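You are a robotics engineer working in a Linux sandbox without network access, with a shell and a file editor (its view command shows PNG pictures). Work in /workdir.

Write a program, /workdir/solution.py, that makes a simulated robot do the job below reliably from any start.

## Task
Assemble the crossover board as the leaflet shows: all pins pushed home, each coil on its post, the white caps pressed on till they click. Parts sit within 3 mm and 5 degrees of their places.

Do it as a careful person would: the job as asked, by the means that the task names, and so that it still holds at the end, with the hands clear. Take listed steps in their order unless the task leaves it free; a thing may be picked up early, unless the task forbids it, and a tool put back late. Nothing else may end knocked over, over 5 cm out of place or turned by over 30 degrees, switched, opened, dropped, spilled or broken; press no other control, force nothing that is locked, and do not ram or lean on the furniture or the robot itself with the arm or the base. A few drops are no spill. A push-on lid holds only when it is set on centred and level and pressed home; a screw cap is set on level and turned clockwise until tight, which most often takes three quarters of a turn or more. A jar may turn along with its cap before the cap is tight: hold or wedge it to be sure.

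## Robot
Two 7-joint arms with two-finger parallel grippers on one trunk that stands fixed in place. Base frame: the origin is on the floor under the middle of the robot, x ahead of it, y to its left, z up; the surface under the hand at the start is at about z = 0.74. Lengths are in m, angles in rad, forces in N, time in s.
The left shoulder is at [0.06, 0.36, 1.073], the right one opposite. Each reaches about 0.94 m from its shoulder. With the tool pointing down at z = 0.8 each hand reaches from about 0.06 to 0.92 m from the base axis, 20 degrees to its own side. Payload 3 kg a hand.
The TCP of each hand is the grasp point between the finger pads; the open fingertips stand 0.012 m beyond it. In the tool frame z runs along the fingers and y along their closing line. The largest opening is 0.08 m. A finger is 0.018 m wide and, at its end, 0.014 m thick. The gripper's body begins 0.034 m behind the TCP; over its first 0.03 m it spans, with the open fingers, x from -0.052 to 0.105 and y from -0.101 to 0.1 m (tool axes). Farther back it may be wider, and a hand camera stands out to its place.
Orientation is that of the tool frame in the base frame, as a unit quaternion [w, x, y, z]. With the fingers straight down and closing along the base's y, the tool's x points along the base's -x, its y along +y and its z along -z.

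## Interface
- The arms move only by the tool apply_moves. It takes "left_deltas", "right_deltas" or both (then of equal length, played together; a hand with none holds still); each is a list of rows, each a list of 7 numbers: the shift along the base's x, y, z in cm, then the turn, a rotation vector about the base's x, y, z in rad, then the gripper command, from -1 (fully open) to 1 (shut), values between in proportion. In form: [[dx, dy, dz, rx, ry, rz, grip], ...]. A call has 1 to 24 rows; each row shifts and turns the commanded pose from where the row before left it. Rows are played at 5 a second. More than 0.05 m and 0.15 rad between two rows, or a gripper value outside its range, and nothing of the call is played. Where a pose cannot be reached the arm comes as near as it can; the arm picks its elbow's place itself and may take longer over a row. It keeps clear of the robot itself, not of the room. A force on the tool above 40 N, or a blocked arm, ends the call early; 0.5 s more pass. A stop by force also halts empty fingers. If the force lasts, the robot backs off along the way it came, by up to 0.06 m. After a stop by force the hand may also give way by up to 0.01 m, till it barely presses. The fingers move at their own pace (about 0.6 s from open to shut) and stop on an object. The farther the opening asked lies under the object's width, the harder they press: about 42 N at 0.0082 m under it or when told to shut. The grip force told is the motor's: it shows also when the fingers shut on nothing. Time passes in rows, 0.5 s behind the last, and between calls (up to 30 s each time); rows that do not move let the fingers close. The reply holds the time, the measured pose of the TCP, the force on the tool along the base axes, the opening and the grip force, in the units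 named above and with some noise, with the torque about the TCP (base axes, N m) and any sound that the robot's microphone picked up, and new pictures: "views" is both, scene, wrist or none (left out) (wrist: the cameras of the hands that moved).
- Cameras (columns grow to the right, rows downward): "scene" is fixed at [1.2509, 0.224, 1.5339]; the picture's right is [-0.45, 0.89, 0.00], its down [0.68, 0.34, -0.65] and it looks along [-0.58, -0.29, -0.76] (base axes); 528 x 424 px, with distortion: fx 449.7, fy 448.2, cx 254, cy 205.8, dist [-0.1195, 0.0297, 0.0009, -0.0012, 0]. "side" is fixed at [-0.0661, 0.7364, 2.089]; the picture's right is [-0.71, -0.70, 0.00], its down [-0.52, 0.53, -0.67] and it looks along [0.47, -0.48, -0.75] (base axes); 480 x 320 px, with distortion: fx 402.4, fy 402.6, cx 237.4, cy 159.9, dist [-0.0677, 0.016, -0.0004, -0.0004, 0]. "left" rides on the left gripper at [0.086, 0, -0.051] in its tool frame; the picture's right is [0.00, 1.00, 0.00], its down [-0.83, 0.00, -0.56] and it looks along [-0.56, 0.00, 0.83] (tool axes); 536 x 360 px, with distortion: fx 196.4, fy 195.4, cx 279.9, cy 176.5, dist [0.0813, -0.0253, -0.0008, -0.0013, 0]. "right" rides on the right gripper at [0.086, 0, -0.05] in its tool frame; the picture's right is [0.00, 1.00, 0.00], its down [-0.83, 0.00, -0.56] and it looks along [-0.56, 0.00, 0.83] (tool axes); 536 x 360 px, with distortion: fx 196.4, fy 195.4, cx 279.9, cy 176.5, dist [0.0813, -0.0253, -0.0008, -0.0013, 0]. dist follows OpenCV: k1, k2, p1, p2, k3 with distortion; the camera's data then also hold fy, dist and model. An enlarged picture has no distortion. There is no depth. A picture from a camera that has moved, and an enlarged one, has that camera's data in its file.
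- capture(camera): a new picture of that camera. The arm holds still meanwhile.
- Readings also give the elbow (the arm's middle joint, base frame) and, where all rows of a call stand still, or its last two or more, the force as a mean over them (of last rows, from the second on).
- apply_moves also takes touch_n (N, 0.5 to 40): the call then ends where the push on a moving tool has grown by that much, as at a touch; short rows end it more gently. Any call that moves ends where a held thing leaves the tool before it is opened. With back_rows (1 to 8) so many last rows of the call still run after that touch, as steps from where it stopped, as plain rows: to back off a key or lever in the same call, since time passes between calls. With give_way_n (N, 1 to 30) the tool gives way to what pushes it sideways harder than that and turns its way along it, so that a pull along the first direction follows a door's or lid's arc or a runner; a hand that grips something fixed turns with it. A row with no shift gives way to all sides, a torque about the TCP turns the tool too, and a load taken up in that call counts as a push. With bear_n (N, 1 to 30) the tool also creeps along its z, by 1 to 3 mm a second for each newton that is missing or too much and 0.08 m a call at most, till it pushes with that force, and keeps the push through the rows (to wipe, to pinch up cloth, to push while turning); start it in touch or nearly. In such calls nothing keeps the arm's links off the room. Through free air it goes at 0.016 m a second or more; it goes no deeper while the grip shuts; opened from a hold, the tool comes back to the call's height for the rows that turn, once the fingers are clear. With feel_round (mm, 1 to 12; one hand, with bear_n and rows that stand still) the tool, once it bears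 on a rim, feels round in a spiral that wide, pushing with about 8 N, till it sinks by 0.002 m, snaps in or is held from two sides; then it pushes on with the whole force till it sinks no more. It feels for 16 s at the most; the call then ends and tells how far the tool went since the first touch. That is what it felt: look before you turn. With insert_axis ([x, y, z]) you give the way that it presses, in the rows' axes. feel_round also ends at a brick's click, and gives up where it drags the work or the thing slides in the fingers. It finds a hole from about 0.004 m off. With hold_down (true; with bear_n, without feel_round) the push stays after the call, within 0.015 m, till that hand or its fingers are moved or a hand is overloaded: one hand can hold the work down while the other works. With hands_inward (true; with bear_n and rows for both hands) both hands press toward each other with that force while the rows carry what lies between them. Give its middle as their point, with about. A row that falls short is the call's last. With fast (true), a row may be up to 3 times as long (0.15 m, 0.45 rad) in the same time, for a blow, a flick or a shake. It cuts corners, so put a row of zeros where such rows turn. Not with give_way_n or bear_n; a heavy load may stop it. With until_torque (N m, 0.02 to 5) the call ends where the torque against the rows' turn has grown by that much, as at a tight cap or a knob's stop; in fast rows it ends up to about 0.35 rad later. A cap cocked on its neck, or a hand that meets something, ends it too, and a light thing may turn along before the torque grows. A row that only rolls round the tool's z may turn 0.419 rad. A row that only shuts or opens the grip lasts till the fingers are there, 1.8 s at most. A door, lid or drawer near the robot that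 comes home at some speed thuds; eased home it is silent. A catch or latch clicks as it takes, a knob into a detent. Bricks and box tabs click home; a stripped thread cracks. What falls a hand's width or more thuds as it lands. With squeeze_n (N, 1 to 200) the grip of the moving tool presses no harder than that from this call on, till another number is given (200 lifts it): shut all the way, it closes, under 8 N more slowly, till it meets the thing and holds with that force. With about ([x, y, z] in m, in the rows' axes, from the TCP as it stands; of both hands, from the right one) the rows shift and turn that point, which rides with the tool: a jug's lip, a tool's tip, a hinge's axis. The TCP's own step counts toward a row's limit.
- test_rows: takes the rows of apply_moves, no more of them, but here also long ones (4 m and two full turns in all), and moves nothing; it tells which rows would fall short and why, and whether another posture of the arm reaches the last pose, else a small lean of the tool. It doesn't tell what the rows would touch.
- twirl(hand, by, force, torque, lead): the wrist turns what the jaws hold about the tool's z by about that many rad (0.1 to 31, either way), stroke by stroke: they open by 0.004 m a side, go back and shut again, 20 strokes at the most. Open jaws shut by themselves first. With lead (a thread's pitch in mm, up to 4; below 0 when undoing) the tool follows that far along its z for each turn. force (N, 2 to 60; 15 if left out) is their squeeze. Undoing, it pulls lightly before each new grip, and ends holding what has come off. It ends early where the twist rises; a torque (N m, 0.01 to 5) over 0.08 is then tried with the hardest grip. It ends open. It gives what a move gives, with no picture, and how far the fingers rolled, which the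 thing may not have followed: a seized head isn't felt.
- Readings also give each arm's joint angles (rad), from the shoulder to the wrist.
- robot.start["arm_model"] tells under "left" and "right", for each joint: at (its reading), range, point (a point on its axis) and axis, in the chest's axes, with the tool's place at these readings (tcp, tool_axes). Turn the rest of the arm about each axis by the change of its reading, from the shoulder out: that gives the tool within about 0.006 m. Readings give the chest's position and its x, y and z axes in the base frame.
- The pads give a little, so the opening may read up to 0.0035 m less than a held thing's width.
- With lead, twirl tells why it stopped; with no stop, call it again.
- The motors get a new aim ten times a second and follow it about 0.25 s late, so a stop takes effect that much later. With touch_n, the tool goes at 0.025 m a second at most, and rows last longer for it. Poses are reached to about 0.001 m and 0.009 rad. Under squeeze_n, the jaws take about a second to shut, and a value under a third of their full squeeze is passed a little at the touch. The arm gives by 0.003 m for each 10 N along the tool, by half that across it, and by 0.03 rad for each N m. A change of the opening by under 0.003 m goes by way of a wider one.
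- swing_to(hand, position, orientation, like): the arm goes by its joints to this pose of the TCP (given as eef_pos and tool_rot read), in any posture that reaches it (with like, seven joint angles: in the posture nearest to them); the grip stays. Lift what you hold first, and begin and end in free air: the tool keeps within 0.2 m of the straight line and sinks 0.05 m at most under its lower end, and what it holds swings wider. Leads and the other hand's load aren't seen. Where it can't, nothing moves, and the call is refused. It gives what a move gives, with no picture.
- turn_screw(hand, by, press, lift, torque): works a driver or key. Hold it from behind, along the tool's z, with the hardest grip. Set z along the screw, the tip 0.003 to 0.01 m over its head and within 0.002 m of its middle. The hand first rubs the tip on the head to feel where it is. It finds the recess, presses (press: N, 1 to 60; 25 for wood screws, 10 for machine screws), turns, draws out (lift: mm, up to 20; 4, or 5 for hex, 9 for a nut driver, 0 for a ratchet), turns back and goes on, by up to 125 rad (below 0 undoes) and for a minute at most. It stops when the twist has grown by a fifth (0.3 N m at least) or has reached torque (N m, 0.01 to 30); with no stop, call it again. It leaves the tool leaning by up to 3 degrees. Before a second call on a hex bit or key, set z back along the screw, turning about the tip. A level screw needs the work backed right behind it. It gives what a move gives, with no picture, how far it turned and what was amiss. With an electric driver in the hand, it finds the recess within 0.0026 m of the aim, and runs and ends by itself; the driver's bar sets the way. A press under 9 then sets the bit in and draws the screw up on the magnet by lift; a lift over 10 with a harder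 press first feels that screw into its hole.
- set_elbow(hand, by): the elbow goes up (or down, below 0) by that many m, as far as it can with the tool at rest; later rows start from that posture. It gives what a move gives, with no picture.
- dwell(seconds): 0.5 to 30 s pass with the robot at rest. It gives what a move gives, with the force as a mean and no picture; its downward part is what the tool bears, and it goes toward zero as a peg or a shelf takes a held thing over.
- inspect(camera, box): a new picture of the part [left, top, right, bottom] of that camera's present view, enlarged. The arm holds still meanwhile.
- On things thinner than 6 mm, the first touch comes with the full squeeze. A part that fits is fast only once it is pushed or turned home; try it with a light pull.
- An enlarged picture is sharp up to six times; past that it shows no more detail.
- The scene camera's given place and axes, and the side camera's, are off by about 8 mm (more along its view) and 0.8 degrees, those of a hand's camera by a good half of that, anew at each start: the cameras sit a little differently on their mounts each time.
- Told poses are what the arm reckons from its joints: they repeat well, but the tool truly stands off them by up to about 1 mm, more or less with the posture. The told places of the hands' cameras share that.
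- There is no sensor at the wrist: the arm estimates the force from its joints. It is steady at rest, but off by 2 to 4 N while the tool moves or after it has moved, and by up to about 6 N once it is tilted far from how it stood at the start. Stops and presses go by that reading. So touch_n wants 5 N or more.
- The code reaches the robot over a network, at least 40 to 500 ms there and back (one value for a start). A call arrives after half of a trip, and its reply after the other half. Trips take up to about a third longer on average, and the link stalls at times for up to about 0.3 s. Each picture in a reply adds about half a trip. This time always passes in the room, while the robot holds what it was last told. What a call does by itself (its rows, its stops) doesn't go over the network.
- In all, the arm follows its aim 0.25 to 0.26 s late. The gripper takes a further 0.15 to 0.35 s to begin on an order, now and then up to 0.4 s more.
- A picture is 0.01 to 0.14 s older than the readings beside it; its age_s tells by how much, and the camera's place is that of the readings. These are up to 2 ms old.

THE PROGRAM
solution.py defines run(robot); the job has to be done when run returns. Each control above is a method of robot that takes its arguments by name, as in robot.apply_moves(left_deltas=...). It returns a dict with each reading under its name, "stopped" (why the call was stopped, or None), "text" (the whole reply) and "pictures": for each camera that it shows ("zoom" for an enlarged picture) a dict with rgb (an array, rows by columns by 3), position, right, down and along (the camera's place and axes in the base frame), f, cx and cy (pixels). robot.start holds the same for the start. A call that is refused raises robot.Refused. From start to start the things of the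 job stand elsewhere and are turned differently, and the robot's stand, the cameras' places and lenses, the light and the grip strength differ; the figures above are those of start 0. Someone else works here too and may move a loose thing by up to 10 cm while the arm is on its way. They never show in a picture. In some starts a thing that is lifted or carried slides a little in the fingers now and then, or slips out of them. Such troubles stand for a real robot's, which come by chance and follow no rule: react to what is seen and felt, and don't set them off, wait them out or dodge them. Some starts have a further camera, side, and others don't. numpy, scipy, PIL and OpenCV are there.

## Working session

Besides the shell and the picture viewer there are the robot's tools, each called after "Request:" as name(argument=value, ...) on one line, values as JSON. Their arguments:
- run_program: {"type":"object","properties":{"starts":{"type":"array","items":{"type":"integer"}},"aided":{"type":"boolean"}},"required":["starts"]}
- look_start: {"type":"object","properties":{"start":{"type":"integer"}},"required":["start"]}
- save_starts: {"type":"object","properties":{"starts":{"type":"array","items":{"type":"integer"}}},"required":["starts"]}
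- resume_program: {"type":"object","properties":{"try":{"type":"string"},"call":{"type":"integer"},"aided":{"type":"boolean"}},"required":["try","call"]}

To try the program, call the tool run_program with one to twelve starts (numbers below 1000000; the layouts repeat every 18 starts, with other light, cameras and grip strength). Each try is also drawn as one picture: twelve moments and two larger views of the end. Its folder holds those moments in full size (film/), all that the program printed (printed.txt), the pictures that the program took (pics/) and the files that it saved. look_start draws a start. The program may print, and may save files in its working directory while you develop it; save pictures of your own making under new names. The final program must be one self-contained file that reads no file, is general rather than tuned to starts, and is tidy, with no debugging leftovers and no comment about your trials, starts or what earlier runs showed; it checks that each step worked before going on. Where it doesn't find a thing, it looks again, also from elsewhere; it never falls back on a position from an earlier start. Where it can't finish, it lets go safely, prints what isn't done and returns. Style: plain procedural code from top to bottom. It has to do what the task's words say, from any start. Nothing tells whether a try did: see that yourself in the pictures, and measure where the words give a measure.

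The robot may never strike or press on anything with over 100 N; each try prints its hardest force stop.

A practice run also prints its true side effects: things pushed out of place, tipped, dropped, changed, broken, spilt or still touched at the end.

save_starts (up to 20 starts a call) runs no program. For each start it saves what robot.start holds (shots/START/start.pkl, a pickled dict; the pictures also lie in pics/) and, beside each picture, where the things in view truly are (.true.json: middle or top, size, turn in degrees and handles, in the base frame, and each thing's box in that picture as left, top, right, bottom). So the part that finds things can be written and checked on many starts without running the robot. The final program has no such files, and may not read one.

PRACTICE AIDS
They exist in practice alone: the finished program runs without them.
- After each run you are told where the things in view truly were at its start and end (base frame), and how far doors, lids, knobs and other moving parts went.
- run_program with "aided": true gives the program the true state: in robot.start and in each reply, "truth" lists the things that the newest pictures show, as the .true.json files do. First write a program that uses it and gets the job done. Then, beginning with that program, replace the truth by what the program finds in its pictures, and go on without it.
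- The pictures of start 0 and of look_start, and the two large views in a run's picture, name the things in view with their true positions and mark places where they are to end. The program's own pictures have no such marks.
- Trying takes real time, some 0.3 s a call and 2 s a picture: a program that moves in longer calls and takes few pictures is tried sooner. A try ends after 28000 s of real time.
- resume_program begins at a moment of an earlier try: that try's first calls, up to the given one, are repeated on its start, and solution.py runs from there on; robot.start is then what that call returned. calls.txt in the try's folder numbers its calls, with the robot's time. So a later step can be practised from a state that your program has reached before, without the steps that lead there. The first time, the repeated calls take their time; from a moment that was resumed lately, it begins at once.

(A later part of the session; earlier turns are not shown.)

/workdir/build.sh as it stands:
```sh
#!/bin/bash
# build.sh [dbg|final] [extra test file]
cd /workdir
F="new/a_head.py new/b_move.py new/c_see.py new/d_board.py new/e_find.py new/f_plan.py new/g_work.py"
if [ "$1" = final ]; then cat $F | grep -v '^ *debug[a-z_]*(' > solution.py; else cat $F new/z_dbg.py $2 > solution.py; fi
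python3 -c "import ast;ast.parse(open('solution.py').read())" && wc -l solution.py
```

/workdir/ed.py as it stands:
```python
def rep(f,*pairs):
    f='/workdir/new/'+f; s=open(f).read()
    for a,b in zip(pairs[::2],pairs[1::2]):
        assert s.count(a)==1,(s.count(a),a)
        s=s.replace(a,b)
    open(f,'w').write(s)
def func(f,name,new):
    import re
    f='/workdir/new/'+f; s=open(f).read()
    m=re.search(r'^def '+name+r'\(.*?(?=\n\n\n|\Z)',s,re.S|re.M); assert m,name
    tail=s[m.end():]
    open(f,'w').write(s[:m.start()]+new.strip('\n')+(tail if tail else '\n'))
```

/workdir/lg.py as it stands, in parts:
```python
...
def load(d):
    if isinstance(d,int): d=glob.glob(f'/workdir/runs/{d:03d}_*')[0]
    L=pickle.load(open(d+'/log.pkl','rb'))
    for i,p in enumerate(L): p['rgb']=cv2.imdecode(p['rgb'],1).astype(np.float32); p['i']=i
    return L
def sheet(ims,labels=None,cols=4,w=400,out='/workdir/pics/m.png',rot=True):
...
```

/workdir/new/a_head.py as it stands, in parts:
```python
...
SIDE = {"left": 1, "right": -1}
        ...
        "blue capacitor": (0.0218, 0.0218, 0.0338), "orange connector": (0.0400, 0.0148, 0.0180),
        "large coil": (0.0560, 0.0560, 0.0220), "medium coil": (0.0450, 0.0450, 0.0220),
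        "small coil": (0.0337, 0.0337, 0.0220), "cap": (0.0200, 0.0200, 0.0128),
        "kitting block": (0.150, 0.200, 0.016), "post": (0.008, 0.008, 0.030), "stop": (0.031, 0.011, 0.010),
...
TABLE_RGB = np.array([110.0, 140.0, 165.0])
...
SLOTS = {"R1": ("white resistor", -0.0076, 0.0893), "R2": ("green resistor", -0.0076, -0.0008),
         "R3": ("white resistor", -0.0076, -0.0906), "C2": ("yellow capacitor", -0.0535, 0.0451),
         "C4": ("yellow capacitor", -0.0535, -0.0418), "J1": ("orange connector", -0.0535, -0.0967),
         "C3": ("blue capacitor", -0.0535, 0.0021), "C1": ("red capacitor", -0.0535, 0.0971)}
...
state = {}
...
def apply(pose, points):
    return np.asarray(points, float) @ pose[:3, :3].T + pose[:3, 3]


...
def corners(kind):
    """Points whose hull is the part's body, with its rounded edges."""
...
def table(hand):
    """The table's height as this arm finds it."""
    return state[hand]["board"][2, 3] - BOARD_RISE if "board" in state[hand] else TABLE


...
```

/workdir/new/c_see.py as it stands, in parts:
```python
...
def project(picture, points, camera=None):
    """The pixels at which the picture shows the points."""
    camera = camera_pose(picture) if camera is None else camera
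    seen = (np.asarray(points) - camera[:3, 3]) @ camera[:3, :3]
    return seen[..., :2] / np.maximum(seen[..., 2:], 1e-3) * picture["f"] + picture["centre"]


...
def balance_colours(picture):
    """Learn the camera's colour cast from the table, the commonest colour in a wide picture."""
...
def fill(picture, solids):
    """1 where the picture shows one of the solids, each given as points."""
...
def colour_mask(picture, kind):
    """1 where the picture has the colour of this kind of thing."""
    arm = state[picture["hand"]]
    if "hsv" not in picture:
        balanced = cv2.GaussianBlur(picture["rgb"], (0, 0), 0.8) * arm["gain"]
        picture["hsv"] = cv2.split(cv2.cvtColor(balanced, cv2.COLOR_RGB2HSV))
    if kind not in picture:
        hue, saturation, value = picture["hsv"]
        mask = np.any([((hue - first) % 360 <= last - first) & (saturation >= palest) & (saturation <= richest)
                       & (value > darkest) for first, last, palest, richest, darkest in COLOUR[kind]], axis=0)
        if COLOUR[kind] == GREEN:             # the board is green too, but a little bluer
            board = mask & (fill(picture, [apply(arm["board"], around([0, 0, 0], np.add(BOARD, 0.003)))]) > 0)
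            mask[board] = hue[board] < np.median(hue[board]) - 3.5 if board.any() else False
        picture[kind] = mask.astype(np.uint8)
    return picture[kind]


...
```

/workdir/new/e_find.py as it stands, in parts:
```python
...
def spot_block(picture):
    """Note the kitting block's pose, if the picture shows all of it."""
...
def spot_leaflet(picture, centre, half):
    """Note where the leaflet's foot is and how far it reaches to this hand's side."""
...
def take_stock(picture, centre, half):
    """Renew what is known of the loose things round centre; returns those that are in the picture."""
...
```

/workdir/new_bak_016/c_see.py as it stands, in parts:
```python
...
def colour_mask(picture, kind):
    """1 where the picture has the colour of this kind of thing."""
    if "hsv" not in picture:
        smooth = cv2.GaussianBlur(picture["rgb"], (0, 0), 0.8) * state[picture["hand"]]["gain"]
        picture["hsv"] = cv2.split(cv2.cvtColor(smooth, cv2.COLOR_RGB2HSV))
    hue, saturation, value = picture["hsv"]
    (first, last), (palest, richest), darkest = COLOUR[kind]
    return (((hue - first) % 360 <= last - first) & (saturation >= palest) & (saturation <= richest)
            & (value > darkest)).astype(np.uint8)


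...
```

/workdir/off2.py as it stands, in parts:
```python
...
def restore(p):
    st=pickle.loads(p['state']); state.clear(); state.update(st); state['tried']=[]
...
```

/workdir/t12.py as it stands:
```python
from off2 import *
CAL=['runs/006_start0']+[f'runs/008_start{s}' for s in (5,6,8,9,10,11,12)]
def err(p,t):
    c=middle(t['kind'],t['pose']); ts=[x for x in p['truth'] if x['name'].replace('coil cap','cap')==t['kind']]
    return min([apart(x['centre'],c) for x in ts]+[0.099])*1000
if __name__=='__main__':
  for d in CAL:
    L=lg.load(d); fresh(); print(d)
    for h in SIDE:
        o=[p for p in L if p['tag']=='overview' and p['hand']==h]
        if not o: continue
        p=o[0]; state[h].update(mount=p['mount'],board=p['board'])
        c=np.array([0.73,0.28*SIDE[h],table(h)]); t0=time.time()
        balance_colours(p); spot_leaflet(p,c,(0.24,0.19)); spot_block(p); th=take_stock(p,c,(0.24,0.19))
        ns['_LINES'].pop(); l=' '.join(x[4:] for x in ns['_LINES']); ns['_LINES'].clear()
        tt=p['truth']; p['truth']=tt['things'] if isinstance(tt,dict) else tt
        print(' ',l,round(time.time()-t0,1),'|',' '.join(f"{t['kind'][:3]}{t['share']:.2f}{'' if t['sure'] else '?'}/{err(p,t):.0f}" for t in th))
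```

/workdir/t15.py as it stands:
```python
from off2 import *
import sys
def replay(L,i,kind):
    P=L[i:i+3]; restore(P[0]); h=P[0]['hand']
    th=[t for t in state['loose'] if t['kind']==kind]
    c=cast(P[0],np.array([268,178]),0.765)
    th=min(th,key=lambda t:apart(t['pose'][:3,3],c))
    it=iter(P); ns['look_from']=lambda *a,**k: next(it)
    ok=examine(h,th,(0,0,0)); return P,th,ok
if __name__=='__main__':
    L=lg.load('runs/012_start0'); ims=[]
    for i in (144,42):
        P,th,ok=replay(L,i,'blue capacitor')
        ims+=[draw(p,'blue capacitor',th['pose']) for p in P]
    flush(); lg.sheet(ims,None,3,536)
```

View /workdir/pics/m.png

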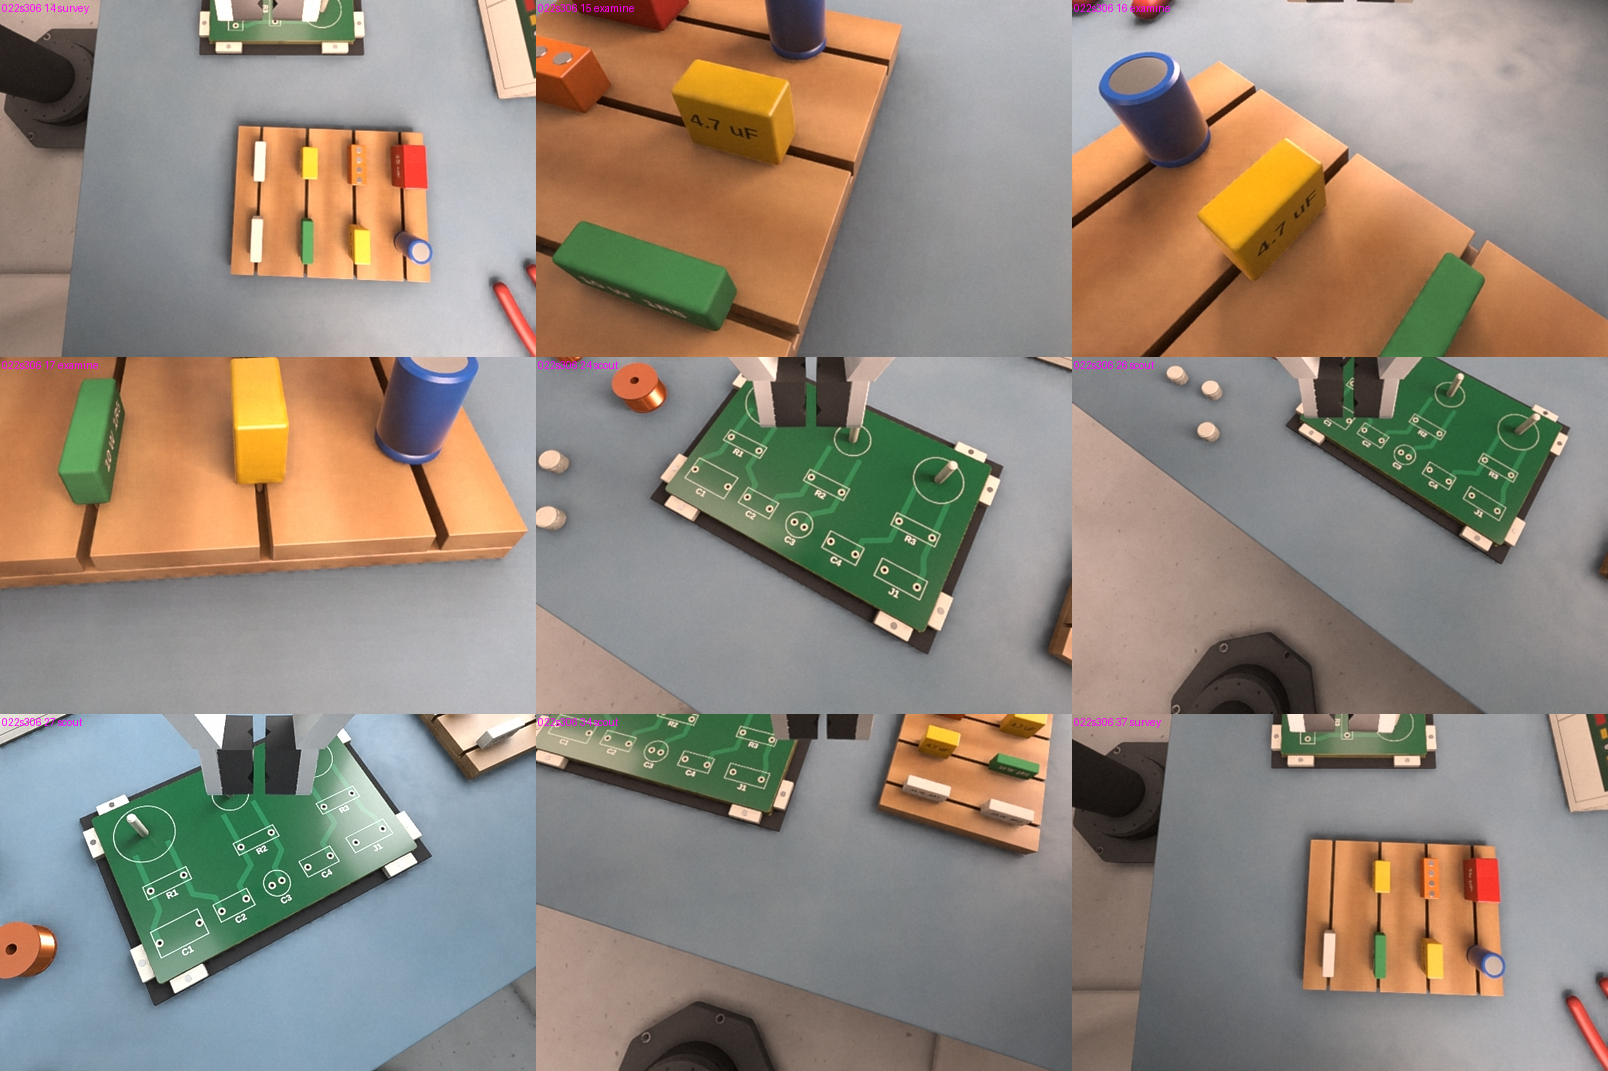

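```bash
cd /workdir; cat off2.py lg.py; cat t16.py; python3 - <<'E'
from off2 import *
L=lg.load('runs/022_start306')
for k in (14,37):
    p=L[k]; restore(L[k+1]); g=state['right']['gain']; print(k,g)
    for pt in ([0.718,-0.349,0.7718],[0.721,-0.273,0.7718]):
        x,y=project(p,np.array(pt)).astype(int); c=p['rgb'][y-2:y+3,x-2:x+3].reshape(-1,3).mean(0); print(c,cv2.cvtColor((c*g).astype(np.float32)[None,None],cv2.COLOR_RGB2HSV))
E
```

```text
import lg, numpy as np, cv2, pickle, json, time, glob
import subprocess
F="new/a_head.py new/b_move.py new/c_see.py new/d_board.py new/e_find.py new/f_plan.py new/g_work.py new/z_dbg.py".split()
ns={}
exec(compile("".join(open(f).read() for f in F),'solution.py','exec'),ns)
globals().update({k:v for k,v in ns.items() if not k.startswith('__')})
def flush():
    for l in ns['_LINES']: print(l)
    ns['_LINES'].clear()
def restore(p):
    st=pickle.loads(p['state']); state.clear(); state.update(st); state['tried']=[]
def fresh():
    state.clear(); state.update(done=[],loose=[],snapped=False,tried=[])
    for h in SIDE: state[h]=dict(board=frame([0.745,-0.005,0.7535]),pose=frame([0.48,0.38*SIDE[h],0.98],DOWN),load=np.zeros((0,3)),opening=0.08,mount=np.zeros(6))
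def draw(p,kind,pose,im=None,col=(255,0,255)):
    im=p['rgb'].copy() if im is None else im
    for x in rim(p,kind,pose)[1]: cv2.circle(im,(int(round(x[0])),int(round(x[1]))),1,col,-1)
    for x in project(p,apply(pose,pins(kind))): cv2.circle(im,(int(round(x[0])),int(round(x[1]))),3,(0,255,255),1)
    return im
def layout(n):
    fresh(); seen={}
    for f in glob.glob(f'shots/{n}/pics/*.true.json'):
        d=json.load(open(f))
        for t in (d if isinstance(d,list) else d['things']): seen[(t['name'],tuple(t['centre']))]=t
    for t in seen.values():
        k=t['name'].replace('coil cap','cap')
        if k in SIZE:
            pose=stood([*t['centre'][:2],t['foot_top_z'][1]-round(SIZE[k][2],3)],np.radians(t['yaw']))
            if k=='kitting block': state['block']=pose
            else: state['loose'].append(dict(kind=k,pose=pose,sure=1.0))
import pickle,cv2,numpy as np,glob,sys
from PIL import Image, ImageDraw
def load(d):
    if isinstance(d,int): d=glob.glob(f'/workdir/runs/{d:03d}_*')[0]
    L=pickle.load(open(d+'/log.pkl','rb'))
    for i,p in enumerate(L): p['rgb']=cv2.imdecode(p['rgb'],1).astype(np.float32); p['i']=i
    return L
def sheet(ims,labels=None,cols=4,w=400,out='/workdir/pics/m.png',rot=True):
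    h=w*357//536; rows=(len(ims)+cols-1)//cols
    W=Image.new('RGB',(w*cols,h*rows))
    for s,a in enumerate(ims):
        im=Image.fromarray(np.clip(a,0,255).astype(np.uint8))
        if rot: im=im.rotate(180)
        k=min(w/im.width,h/im.height); im=im.resize((int(im.width*k),int(im.height*k)),Image.LANCZOS)
        if labels: ImageDraw.Draw(im).text((2,2),str(labels[s]),fill=(255,0,255))
        W.paste(im,((s%cols)*w,(s//cols)*h))
    W.save(out)
if __name__=='__main__':
    L=load(int(sys.argv[1])); sel=[]
    for a in sys.argv[2].split(','):
        if a[0].isdigit():
            b=[int(x) for x in a.split('-')]; sel+=L[b[0]:b[-1]+1]
        else: sel+=[p for p in L if p['tag'].startswith(a)]
    sheet([p['rgb'] for p in sel],[f"{p['i']} {p['tag']}" for p in sel],*[int(x) for x in sys.argv[3:5]])
# replay surveys / near looks / holds / examines of logged runs with the present code
from off2 import *
import sys,re
from t12 import err
from t15 import replay
mode=sys.argv[1]; dirs=sorted(sum([glob.glob('runs/'+a.replace('s','_start')) for a in sys.argv[2:]],[]))
R={}
def cerr(p,kind,pose):
    c=apply(pose,[0,0,(SIZE[kind][2]-(PIN if kind in PITCH else 0))/2]); ts=[x for x in p['truth'] if x['name'].replace('coil cap','cap')==kind]
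    return min([(c-x['centre'])*1000 for x in ts]+[np.full(3,99.)],key=np.linalg.norm)
for d in dirs:
    L=lg.load(d)
    if mode=='survey':
        for p in L:
            if p['tag']!='survey': continue
            restore(p); h=p['hand']; c=np.array([0.73,0.23 if h=="left" else -0.27,table(h)])
            if 'gain' not in state[h]: balance_colours(p); spot_leaflet(p,c,(0.24,0.19))
            spot_block(p)
            for t in take_stock(p,c,(0.24,0.19)):
                if t['sure']: R.setdefault(t['kind'],[]).append([t['share'],err(p,t)])
                else: print(d,p['i'],t['kind'],round(t['share'],2),round(err(p,t)))
    if mode=='hold':
        for p in L:
            if p['tag']!='deliver': continue
            restore(p); h=p['hand']; kind=STEPS[list(STEPS)[len(state['done'])]][0]
            ns['_LINES'].clear(); check_hold(h,kind,p); q=float(re.search(r'q([\d.]+)',ns['_LINES'][-1]).group(1))
            e=cerr(p,kind,p['tool']@state[h]['hold']); R.setdefault(kind,[]).append([q,*e])
            if abs(e[2])>2 or q<0.5: print(d,ns['_LINES'][-1])
    if mode=='examine':
        ii=[p['i'] for p in L if p['tag']=='examine'][::3]
        for i in ii:
            restore(L[i]); kind=STEPS[list(STEPS)[len(state['done'])]][0]; t0=time.time(); ns['_LINES'].clear()
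            replay(L,i,kind); print(d[5:],' '.join(l[4:] for l in ns['_LINES']).replace(kind,''),round(time.time()-t0,1))
for k,v in R.items():
    v=np.array(v); print(f"{k:17s}",len(v),'min',v.min(0).round(2),'median',np.median(v,0).round(2),'max',v.max(0).round(2))
14 [0.6962025 0.886076  1.03125  ]
[254.2  253.8  226.12] [[[188.85956      0.24105872 233.18625   ]]]
[254.88 254.48 236.64] [[[196.71175    0.272858 244.035   ]]]
37 [0.6962025 0.886076  1.03125  ]
[254.44 219.08 194.04] [[[195.63164      0.11475036 200.10374   ]]]
[131.28  83.84  49.28] [[[34.701923   0.4439671 91.39747  ]]]
```

```bash
cd /workdir; cat > t30.py <<'E'
# first surveys under other exposures: which parts are not found for sure
from off2 import *
import sys,collections
WANT={'left':['large coil','medium coil','small coil']+['cap']*3,'right':[k for k,_,_ in SLOTS.values()]}
for d in sorted(sum([glob.glob('runs/'+a.replace('s','_start')) for a in sys.argv[1:]],[])):
    try: L=pickle.load(open(d+'/log.pkl','rb'))
    except Exception: continue
    out=[]
    for h in SIDE:
        ps=[p for p in L if p['tag']=='survey' and p['hand']==h][:1]
        for p0 in ps:
            rgb=cv2.imdecode(p0['rgb'],1).astype(np.float32)
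            for k in (1.0,1.2,0.75):
                p={a:b for a,b in p0.items()}; p['rgb']=np.clip(rgb*k,0,255); restore(p)
                if 'gain' in state[h]: continue
                c=np.array([0.73,0.23 if h=="left" else -0.27,table(h)])
                balance_colours(p); spot_leaflet(p,c,(0.24,0.19)); spot_block(p)
                ts=take_stock(p,c,(0.24,0.19)); got=collections.Counter(t['kind'] for t in ts if t['sure']); want=collections.Counter(WANT[h])
                if got!=want or (h=='right' and 'block' not in state): out.append(f"{h[0]}x{k} miss {list((want-got).elements())} extra {list((got-want).elements())} {'' if h=='left' or 'block' in state else 'NOBLOCK'}")
    if out: print(d[5:],out,flush=True)
E
(python3 t30.py '013s*' '016s*' '017s*' > /tmp/old_a.txt &  python3 t30.py '018s*' '022s*' > /tmp/old_b.txt; wait); cat /tmp/old_a.txt /tmp/old_b.txt | cut -c1-330
python3 - <<'E'
from ed import *
rep('c_see.py','''        balanced = cv2.GaussianBlur(picture["rgb"], (0, 0), 0.8) * arm["gain"]
''','''        smooth = cv2.GaussianBlur(picture["rgb"], (0, 0), 0.8)
        balanced = smooth * arm["gain"]       # a burnt-out channel is at least as bright as the others
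        balanced = np.where(smooth > 246, balanced.max(2, keepdims=True), balanced)
''')
E
echo NEW; (python3 t30.py '013s*' '016s*' '017s*' > /tmp/new_a.txt &  python3 t30.py '018s*' '022s*' > /tmp/new_b.txt; wait); cat /tmp/new_a.txt /tmp/new_b.txt | cut -c1-330
```

```text
016_start215 ["lx1.2 miss ['cap', 'cap', 'cap'] extra [] "]
017_start224 ["rx1.2 miss ['white resistor', 'white resistor', 'green resistor', 'yellow capacitor', 'yellow capacitor', 'orange connector', 'blue capacitor', 'red capacitor'] extra [] NOBLOCK"]
017_start225 ["rx1.2 miss ['orange connector'] extra [] "]
017_start230 ["rx1.2 miss ['orange connector'] extra ['yellow capacitor'] "]
018_start233 ["lx1.2 miss ['cap', 'cap', 'cap'] extra [] "]
018_start238 ["lx1.2 miss ['cap', 'cap', 'cap'] extra [] "]
018_start239 ["lx1.2 miss ['cap', 'cap', 'cap'] extra [] "]
018_start242 ["rx1.2 miss ['orange connector'] extra [] "]
022_start302 ["rx1.2 miss ['white resistor', 'white resistor'] extra [] "]
022_start303 ["rx1.2 miss ['blue capacitor'] extra [] "]
022_start305 ["rx1.2 miss ['blue capacitor'] extra [] "]
022_start306 ["rx1.0 miss ['white resistor', 'white resistor'] extra [] ", "rx1.2 miss ['white resistor', 'white resistor', 'green resistor', 'yellow capacitor', 'yellow capacitor', 'orange connector', 'blue capacitor', 'red capacitor'] extra [] NOBLOCK", "rx0.75 miss ['white resistor', 'white resistor'] extra [] "]
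NEW
017_start224 ["rx1.2 miss ['white resistor', 'white resistor', 'green resistor', 'yellow capacitor', 'yellow capacitor', 'orange connector', 'blue capacitor', 'red capacitor'] extra [] NOBLOCK"]
017_start225 ["rx1.2 miss ['orange connector'] extra [] "]
017_start230 ["rx1.2 miss ['orange connector'] extra ['yellow capacitor'] "]
018_start242 ["rx1.2 miss ['orange connector'] extra [] "]
022_start303 ["rx1.2 miss ['blue capacitor'] extra [] "]
022_start305 ["rx1.2 miss ['blue capacitor'] extra [] "]
022_start306 ["rx1.2 miss ['orange connector'] extra ['yellow capacitor'] ", "rx0.75 miss ['white resistor', 'white resistor'] extra [] "]
```

```bash
cd /workdir; cat > t31.py <<'E'
from off2 import *
import sys
R=[];ims=[];labs=[]
for d in sorted(sum([glob.glob('runs/'+a.replace('s','_start')) for a in sys.argv[1:]],[])):
    try: L=pickle.load(open(d+'/log.pkl','rb'))
    except Exception: continue
    ps=[p for p in L if p['tag']=='survey' and p['hand']=='right']
    if len(ps)<2: continue
    restore(ps[1]); g=state['right']['gain']; p=ps[0]; p['rgb']=cv2.imdecode(p['rgb'],1).astype(np.float32)
    m=fill(p,[apply(state['block'],corners('kitting block'))])>0
    R.append((np.median(p['rgb'][m],0),TABLE_RGB/g,d[5:],p['rgb']))
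R.sort(key=lambda r:-r[0][0])
for r in R[:12]+R[-4:]: print(r[2],r[0].round(),r[1].round())
print(len(R),np.percentile([r[0][0] for r in R],[5,25,50,75,95]))
sel=[r for r in R if r[2][-3:] in('224','225','230','242','303','305','306')]
lg.sheet([np.clip(r[3]*1.2,0,255) for r in sel],[r[2] for r in sel],3,536)
E
python3 t31.py '013s*' '016s*' '017s*' '018s*' '022s*'
```

```text
Traceback (most recent call last):
  File "/workdir/t31.py", line 10, in <module>
    m=fill(p,[apply(state['block'],corners('kitting block'))])>0
                    ~~~~~^^^^^^^^^
KeyError: 'block'
```

View /workdir/pics/m.png

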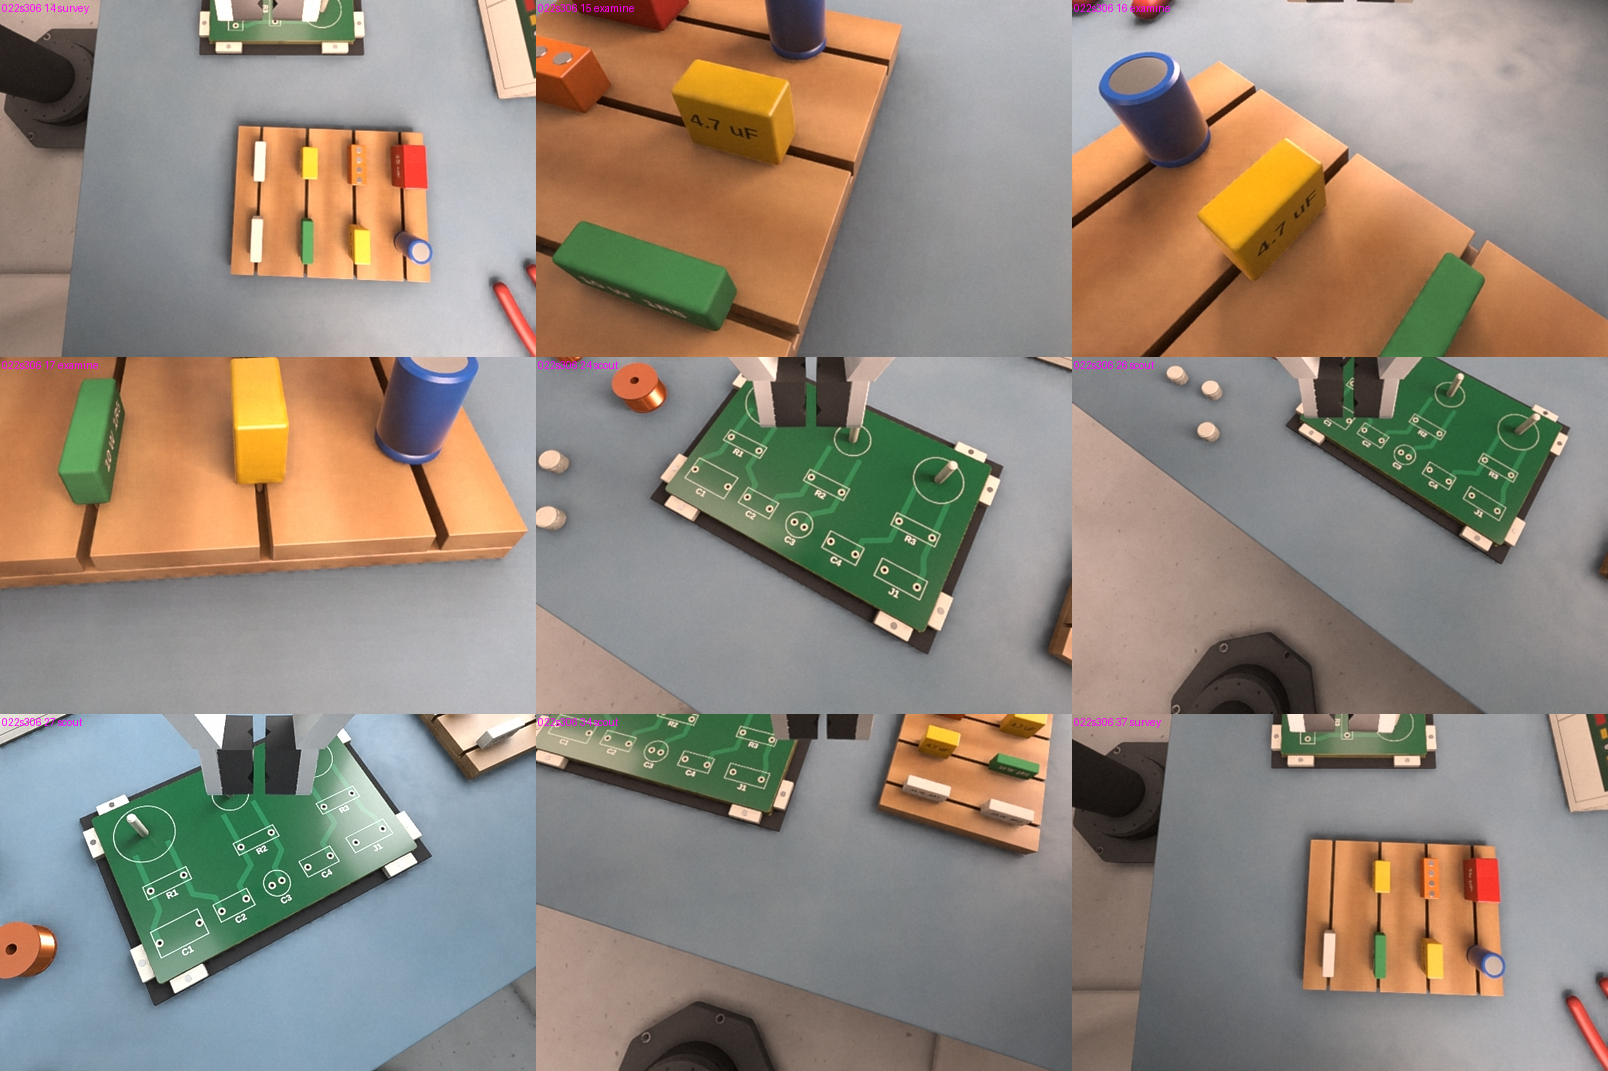

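```bash
cd /workdir; cat > t31.py <<'E'
from off2 import *
import sys
R=[]
for d in sorted(sum([glob.glob('runs/'+a.replace('s','_start')) for a in sys.argv[1:]],[])):
    try: L=pickle.load(open(d+'/log.pkl','rb'))
    except Exception: continue
    ps=[p for p in L if p['tag']=='survey' and p['hand']=='right']
    if len(ps)<2: continue
    restore(ps[1]); 
    if 'block' not in state: continue
    v=[]
    for p in ps[:8]:
        p['rgb']=cv2.imdecode(p['rgb'],1).astype(np.float32)
        m=fill(p,[apply(state['block'],corners('kitting block'))])>0
        v.append(int(np.median(p['rgb'][m],0)[0]))
    R.append((v,d[5:],ps[0]['rgb']))
R.sort(key=lambda r:-r[0][0])
for r in R[:14]+R[-4:]: print(r[1],r[0])
print(len(R),np.percentile([r[0][0] for r in R],[5,25,50,75,95]),np.percentile([r[0][1] for r in R],[5,25,50,75,95]))
sel=[r for r in R if r[1][-3:] in('224','225','230','242','303','305','306')]
lg.sheet([np.clip(r[2]*1.2,0,255) for r in sel],[r[1] for r in sel],3,536)
E
python3 t31.py '016s*' '017s*' '018s*' '022s*'
```

```text
022_start306 [231, 201, 217, 226, 229, 241, 245, 246]
017_start230 [220, 212, 236, 230, 230, 254, 247, 253]
018_start238 [208, 194, 189, 213, 212, 216, 209, 221]
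016_start202 [202, 195, 196, 196, 213, 226, 211, 204]
018_start239 [196, 212, 213, 193, 203, 220, 232, 241]
017_start225 [195, 186, 197, 222, 210, 215, 212, 211]
017_start224 [193, 161, 173, 191, 175, 196, 196, 203]
018_start242 [193, 196, 192, 186, 213, 228, 190, 203]
018_start234 [189, 184, 185, 192, 200, 210, 206, 202]
022_start302 [189, 200, 205, 204, 225, 236, 210, 239]
022_start303 [186, 191, 212, 208, 205, 222, 221, 223]
017_start228 [184, 206, 221, 220, 216, 219, 217, 231]
017_start231 [183, 174, 196, 201, 184, 216, 212, 207]
018_start233 [183, 190, 196, 194, 192, 178, 198, 216]
018_start243 [147, 135, 149, 160, 159, 159, 167, 167]
022_start307 [146, 161, 158, 145, 149, 173, 165, 177]
022_start308 [130, 127, 143, 123, 139, 134, 141, 164]
022_start312 [122, 129, 143, 142, 140, 149, 155, 155]
45 [146.2 158.  172.  184.  206.8] [136.8 161.  174.  190.  205.2]
```

View /workdir/pics/m.png

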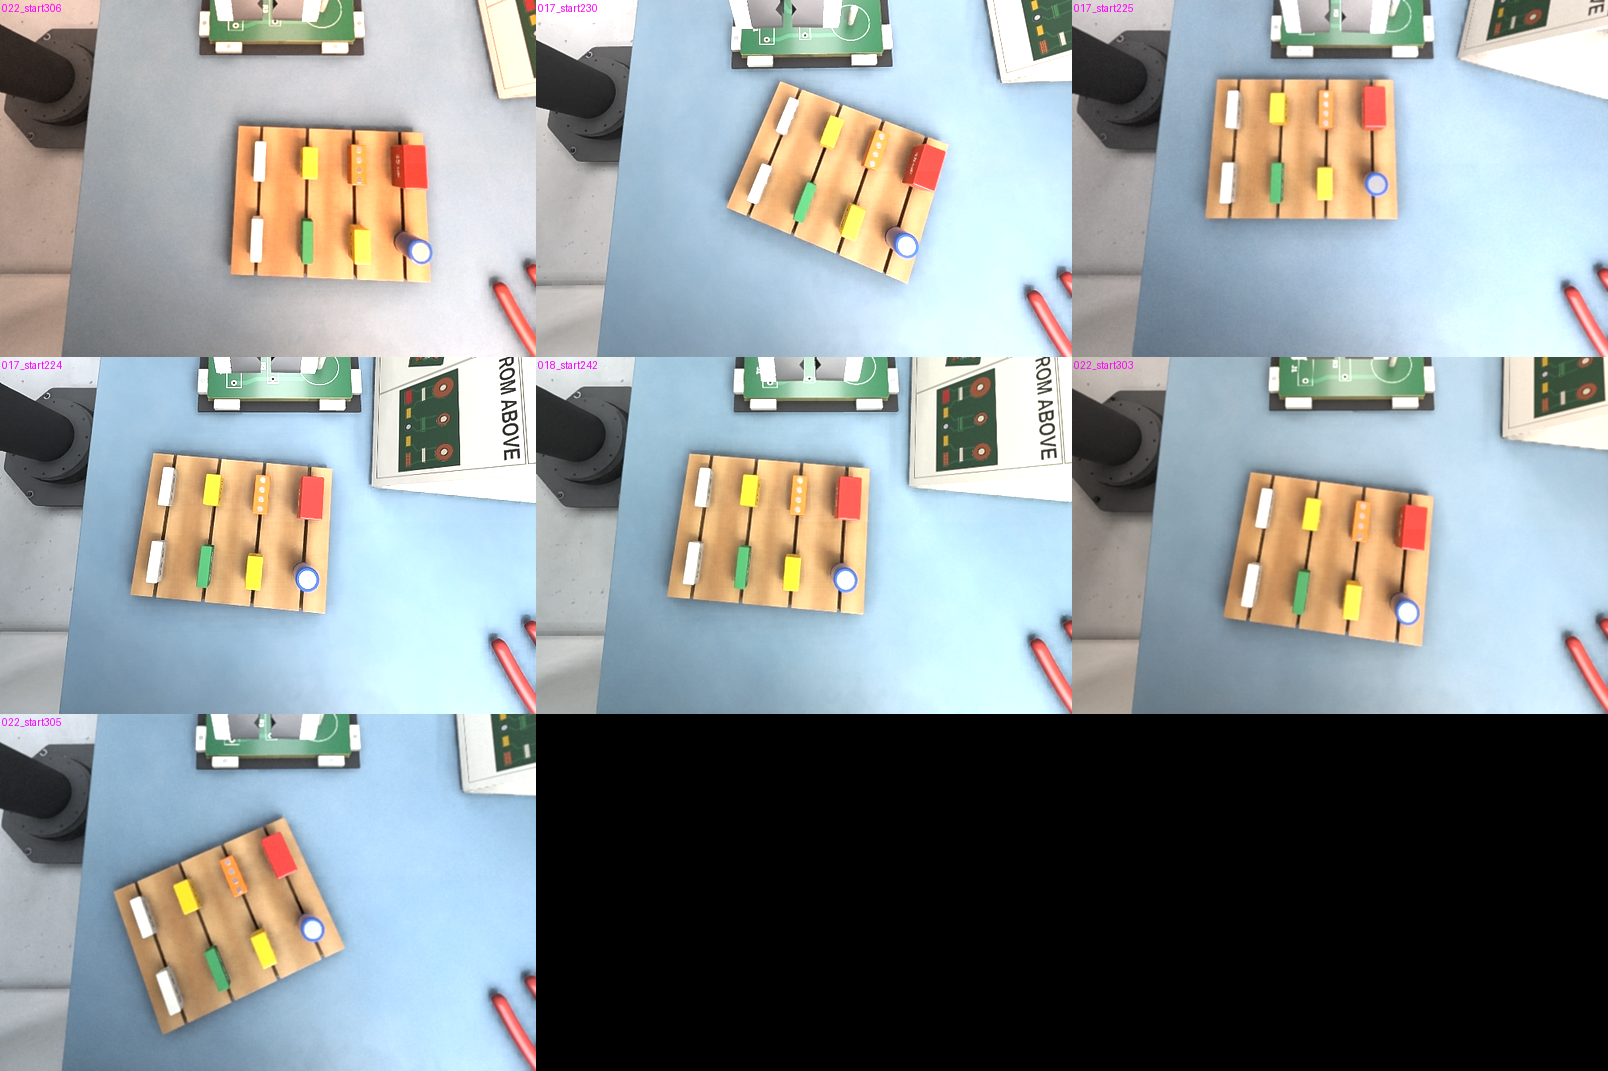

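```bash
cd /workdir; (timeout 550 python3 t16.py survey '017s*' > /tmp/s1.txt 2>&1 & timeout 550 python3 t16.py survey '018s*' > /tmp/s2.txt 2>&1; wait); grep -c runs/ /tmp/s1.txt /tmp/s2.txt; grep -v runs/ /tmp/s1.txt /tmp/s2.txt | cut -c1-150; grep runs/ /tmp/s1.txt /tmp/s2.txt | cut -d/ -f4 | head -40
```

```text
/tmp/s1.txt:7
/tmp/s2.txt:8
/tmp/s1.txt:large coil        51 min [1.  0.3] median [1.   1.18] max [1.   2.06]
/tmp/s1.txt:medium coil       27 min [1.   0.17] median [1.   1.14] max [1.   3.07]
/tmp/s1.txt:small coil        39 min [0.92 0.07] median [1.   0.79] max [1.   2.07]
/tmp/s1.txt:cap               229 min [0.92 0.1 ] median [1.   1.22] max [1.   3.41]
/tmp/s1.txt:white resistor    47 min [0.98 0.11] median [1.   1.07] max [1.   2.01]
/tmp/s1.txt:yellow capacitor  110 min [0.8  0.12] median [1.   1.27] max [1.   2.51]
/tmp/s1.txt:red capacitor     99 min [0.7  0.14] median [0.99 1.07] max [1.   2.91]
/tmp/s1.txt:blue capacitor    87 min [0.82 0.14] median [0.99 1.03] max [1.   2.37]
/tmp/s1.txt:green resistor    25 min [0.93 0.19] median [0.99 1.04] max [1.   2.08]
/tmp/s1.txt:orange connector  74 min [0.76 0.21] median [0.91 1.23] max [0.98 2.69]
/tmp/s2.txt:large coil        49 min [1.   0.45] median [1.  1.2] max [1.   2.45]
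/tmp/s2.txt:medium coil       25 min [1.   0.31] median [1.   0.95] max [1.   2.36]
/tmp/s2.txt:cap               221 min [0.91 0.08] median [1.  1.3] max [1.   3.46]
/tmp/s2.txt:small coil        37 min [0.96 0.37] median [1.   1.06] max [1.   1.76]
/tmp/s2.txt:white resistor    49 min [0.96 0.3 ] median [1.   1.28] max [1.   2.67]
/tmp/s2.txt:green resistor    25 min [0.96 0.29] median [0.99 1.22] max [1.   2.77]
/tmp/s2.txt:red capacitor     100 min [0.94 0.3 ] median [0.99 1.42] max [1.   2.21]
/tmp/s2.txt:yellow capacitor  111 min [0.9  0.14] median [0.99 1.54] max [1.   2.91]
/tmp/s2.txt:blue capacitor    87 min [0.76 0.03] median [0.98 1.1 ] max [1.   2.32]
/tmp/s2.txt:orange connector  75 min [0.86 0.16] median [0.93 1.35] max [0.99 2.58]
017_start224 56 white resistor 0.96 5
017_start224 62 white resistor 0.22 99
017_start225 62 yellow capacitor 0.81 2
017_start227 102 cap 0.51 99
017_start227 131 cap 0.48 61
017_start227 131 cap 0.36 24
017_start231 136 cap 0.42 99
018_start233 28 yellow capacitor 0.79 2
018_start233 46 cap 0.62 99
018_start233 52 cap 0.61 99
018_start233 55 blue capacitor 0.64 1
018_start237 43 yellow capacitor 0.46 4
018_start239 26 white resistor 0.52 99
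018_start239 26 white resistor 0.3 99
018_start242 92 cap 0.56 90
```

```bash
cd /workdir; (timeout 570 python3 t16.py examine '018s23[2-7]' > /tmp/e1.txt 2>&1 & timeout 570 python3 t16.py examine '018s23[89]' '018s24*' > /tmp/e2.txt 2>&1; wait); python3 - <<'E'
import re,numpy as np
n=0;bad=[]
for f in('/tmp/e1.txt','/tmp/e2.txt'):
    for l in open(f):
        m=re.search(r' q([\d.]+) err=\[([^\]]*)\]',l)
        if not m: bad.append(l[:100].strip()); continue
        n+=1; q=float(m.group(1)); e=np.linalg.norm([float(x) for x in m.group(2).split()])
        if e>3.5 or q<0.6: bad.append(f'{l[:13]} {re.search(r"p[0-9]+",l).group(0)} q{q} e{e:.1f}')
print(n); print('\n'.join(bad))
E
./build.sh dbg new/x_drop.py
```

```text
142
018_start237  0.2
018_start238 ends  [0.14  0.472] [0.   3.14] examined p113  [ 0.6001 -0.0311  0.7465] z [ 0.  0. -1.
018_start239  0.2
018_start239  0.2
018_start239  0.2
018_start239  p34 q0.29 e83.7
018_start242  0.2
018_start242  0.2
018_start242  0.1
018_start242  p86 q0.33 e91.2
018_start242  p89 q0.2 e129.3
018_start242  0.2
018_start242  0.2
018_start242  0.2
018_start242  0.2
018_start242  0.2
018_start242  0.2
018_start242  0.2
018_start242  0.2
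018_start242  0.2
018_start242  p133 q0.42 e100.3
018_start242  p136 q0.31 e100.3
018_start242  0.2
018_start242  p149 q0.25 e135.0
1539 solution.py
```

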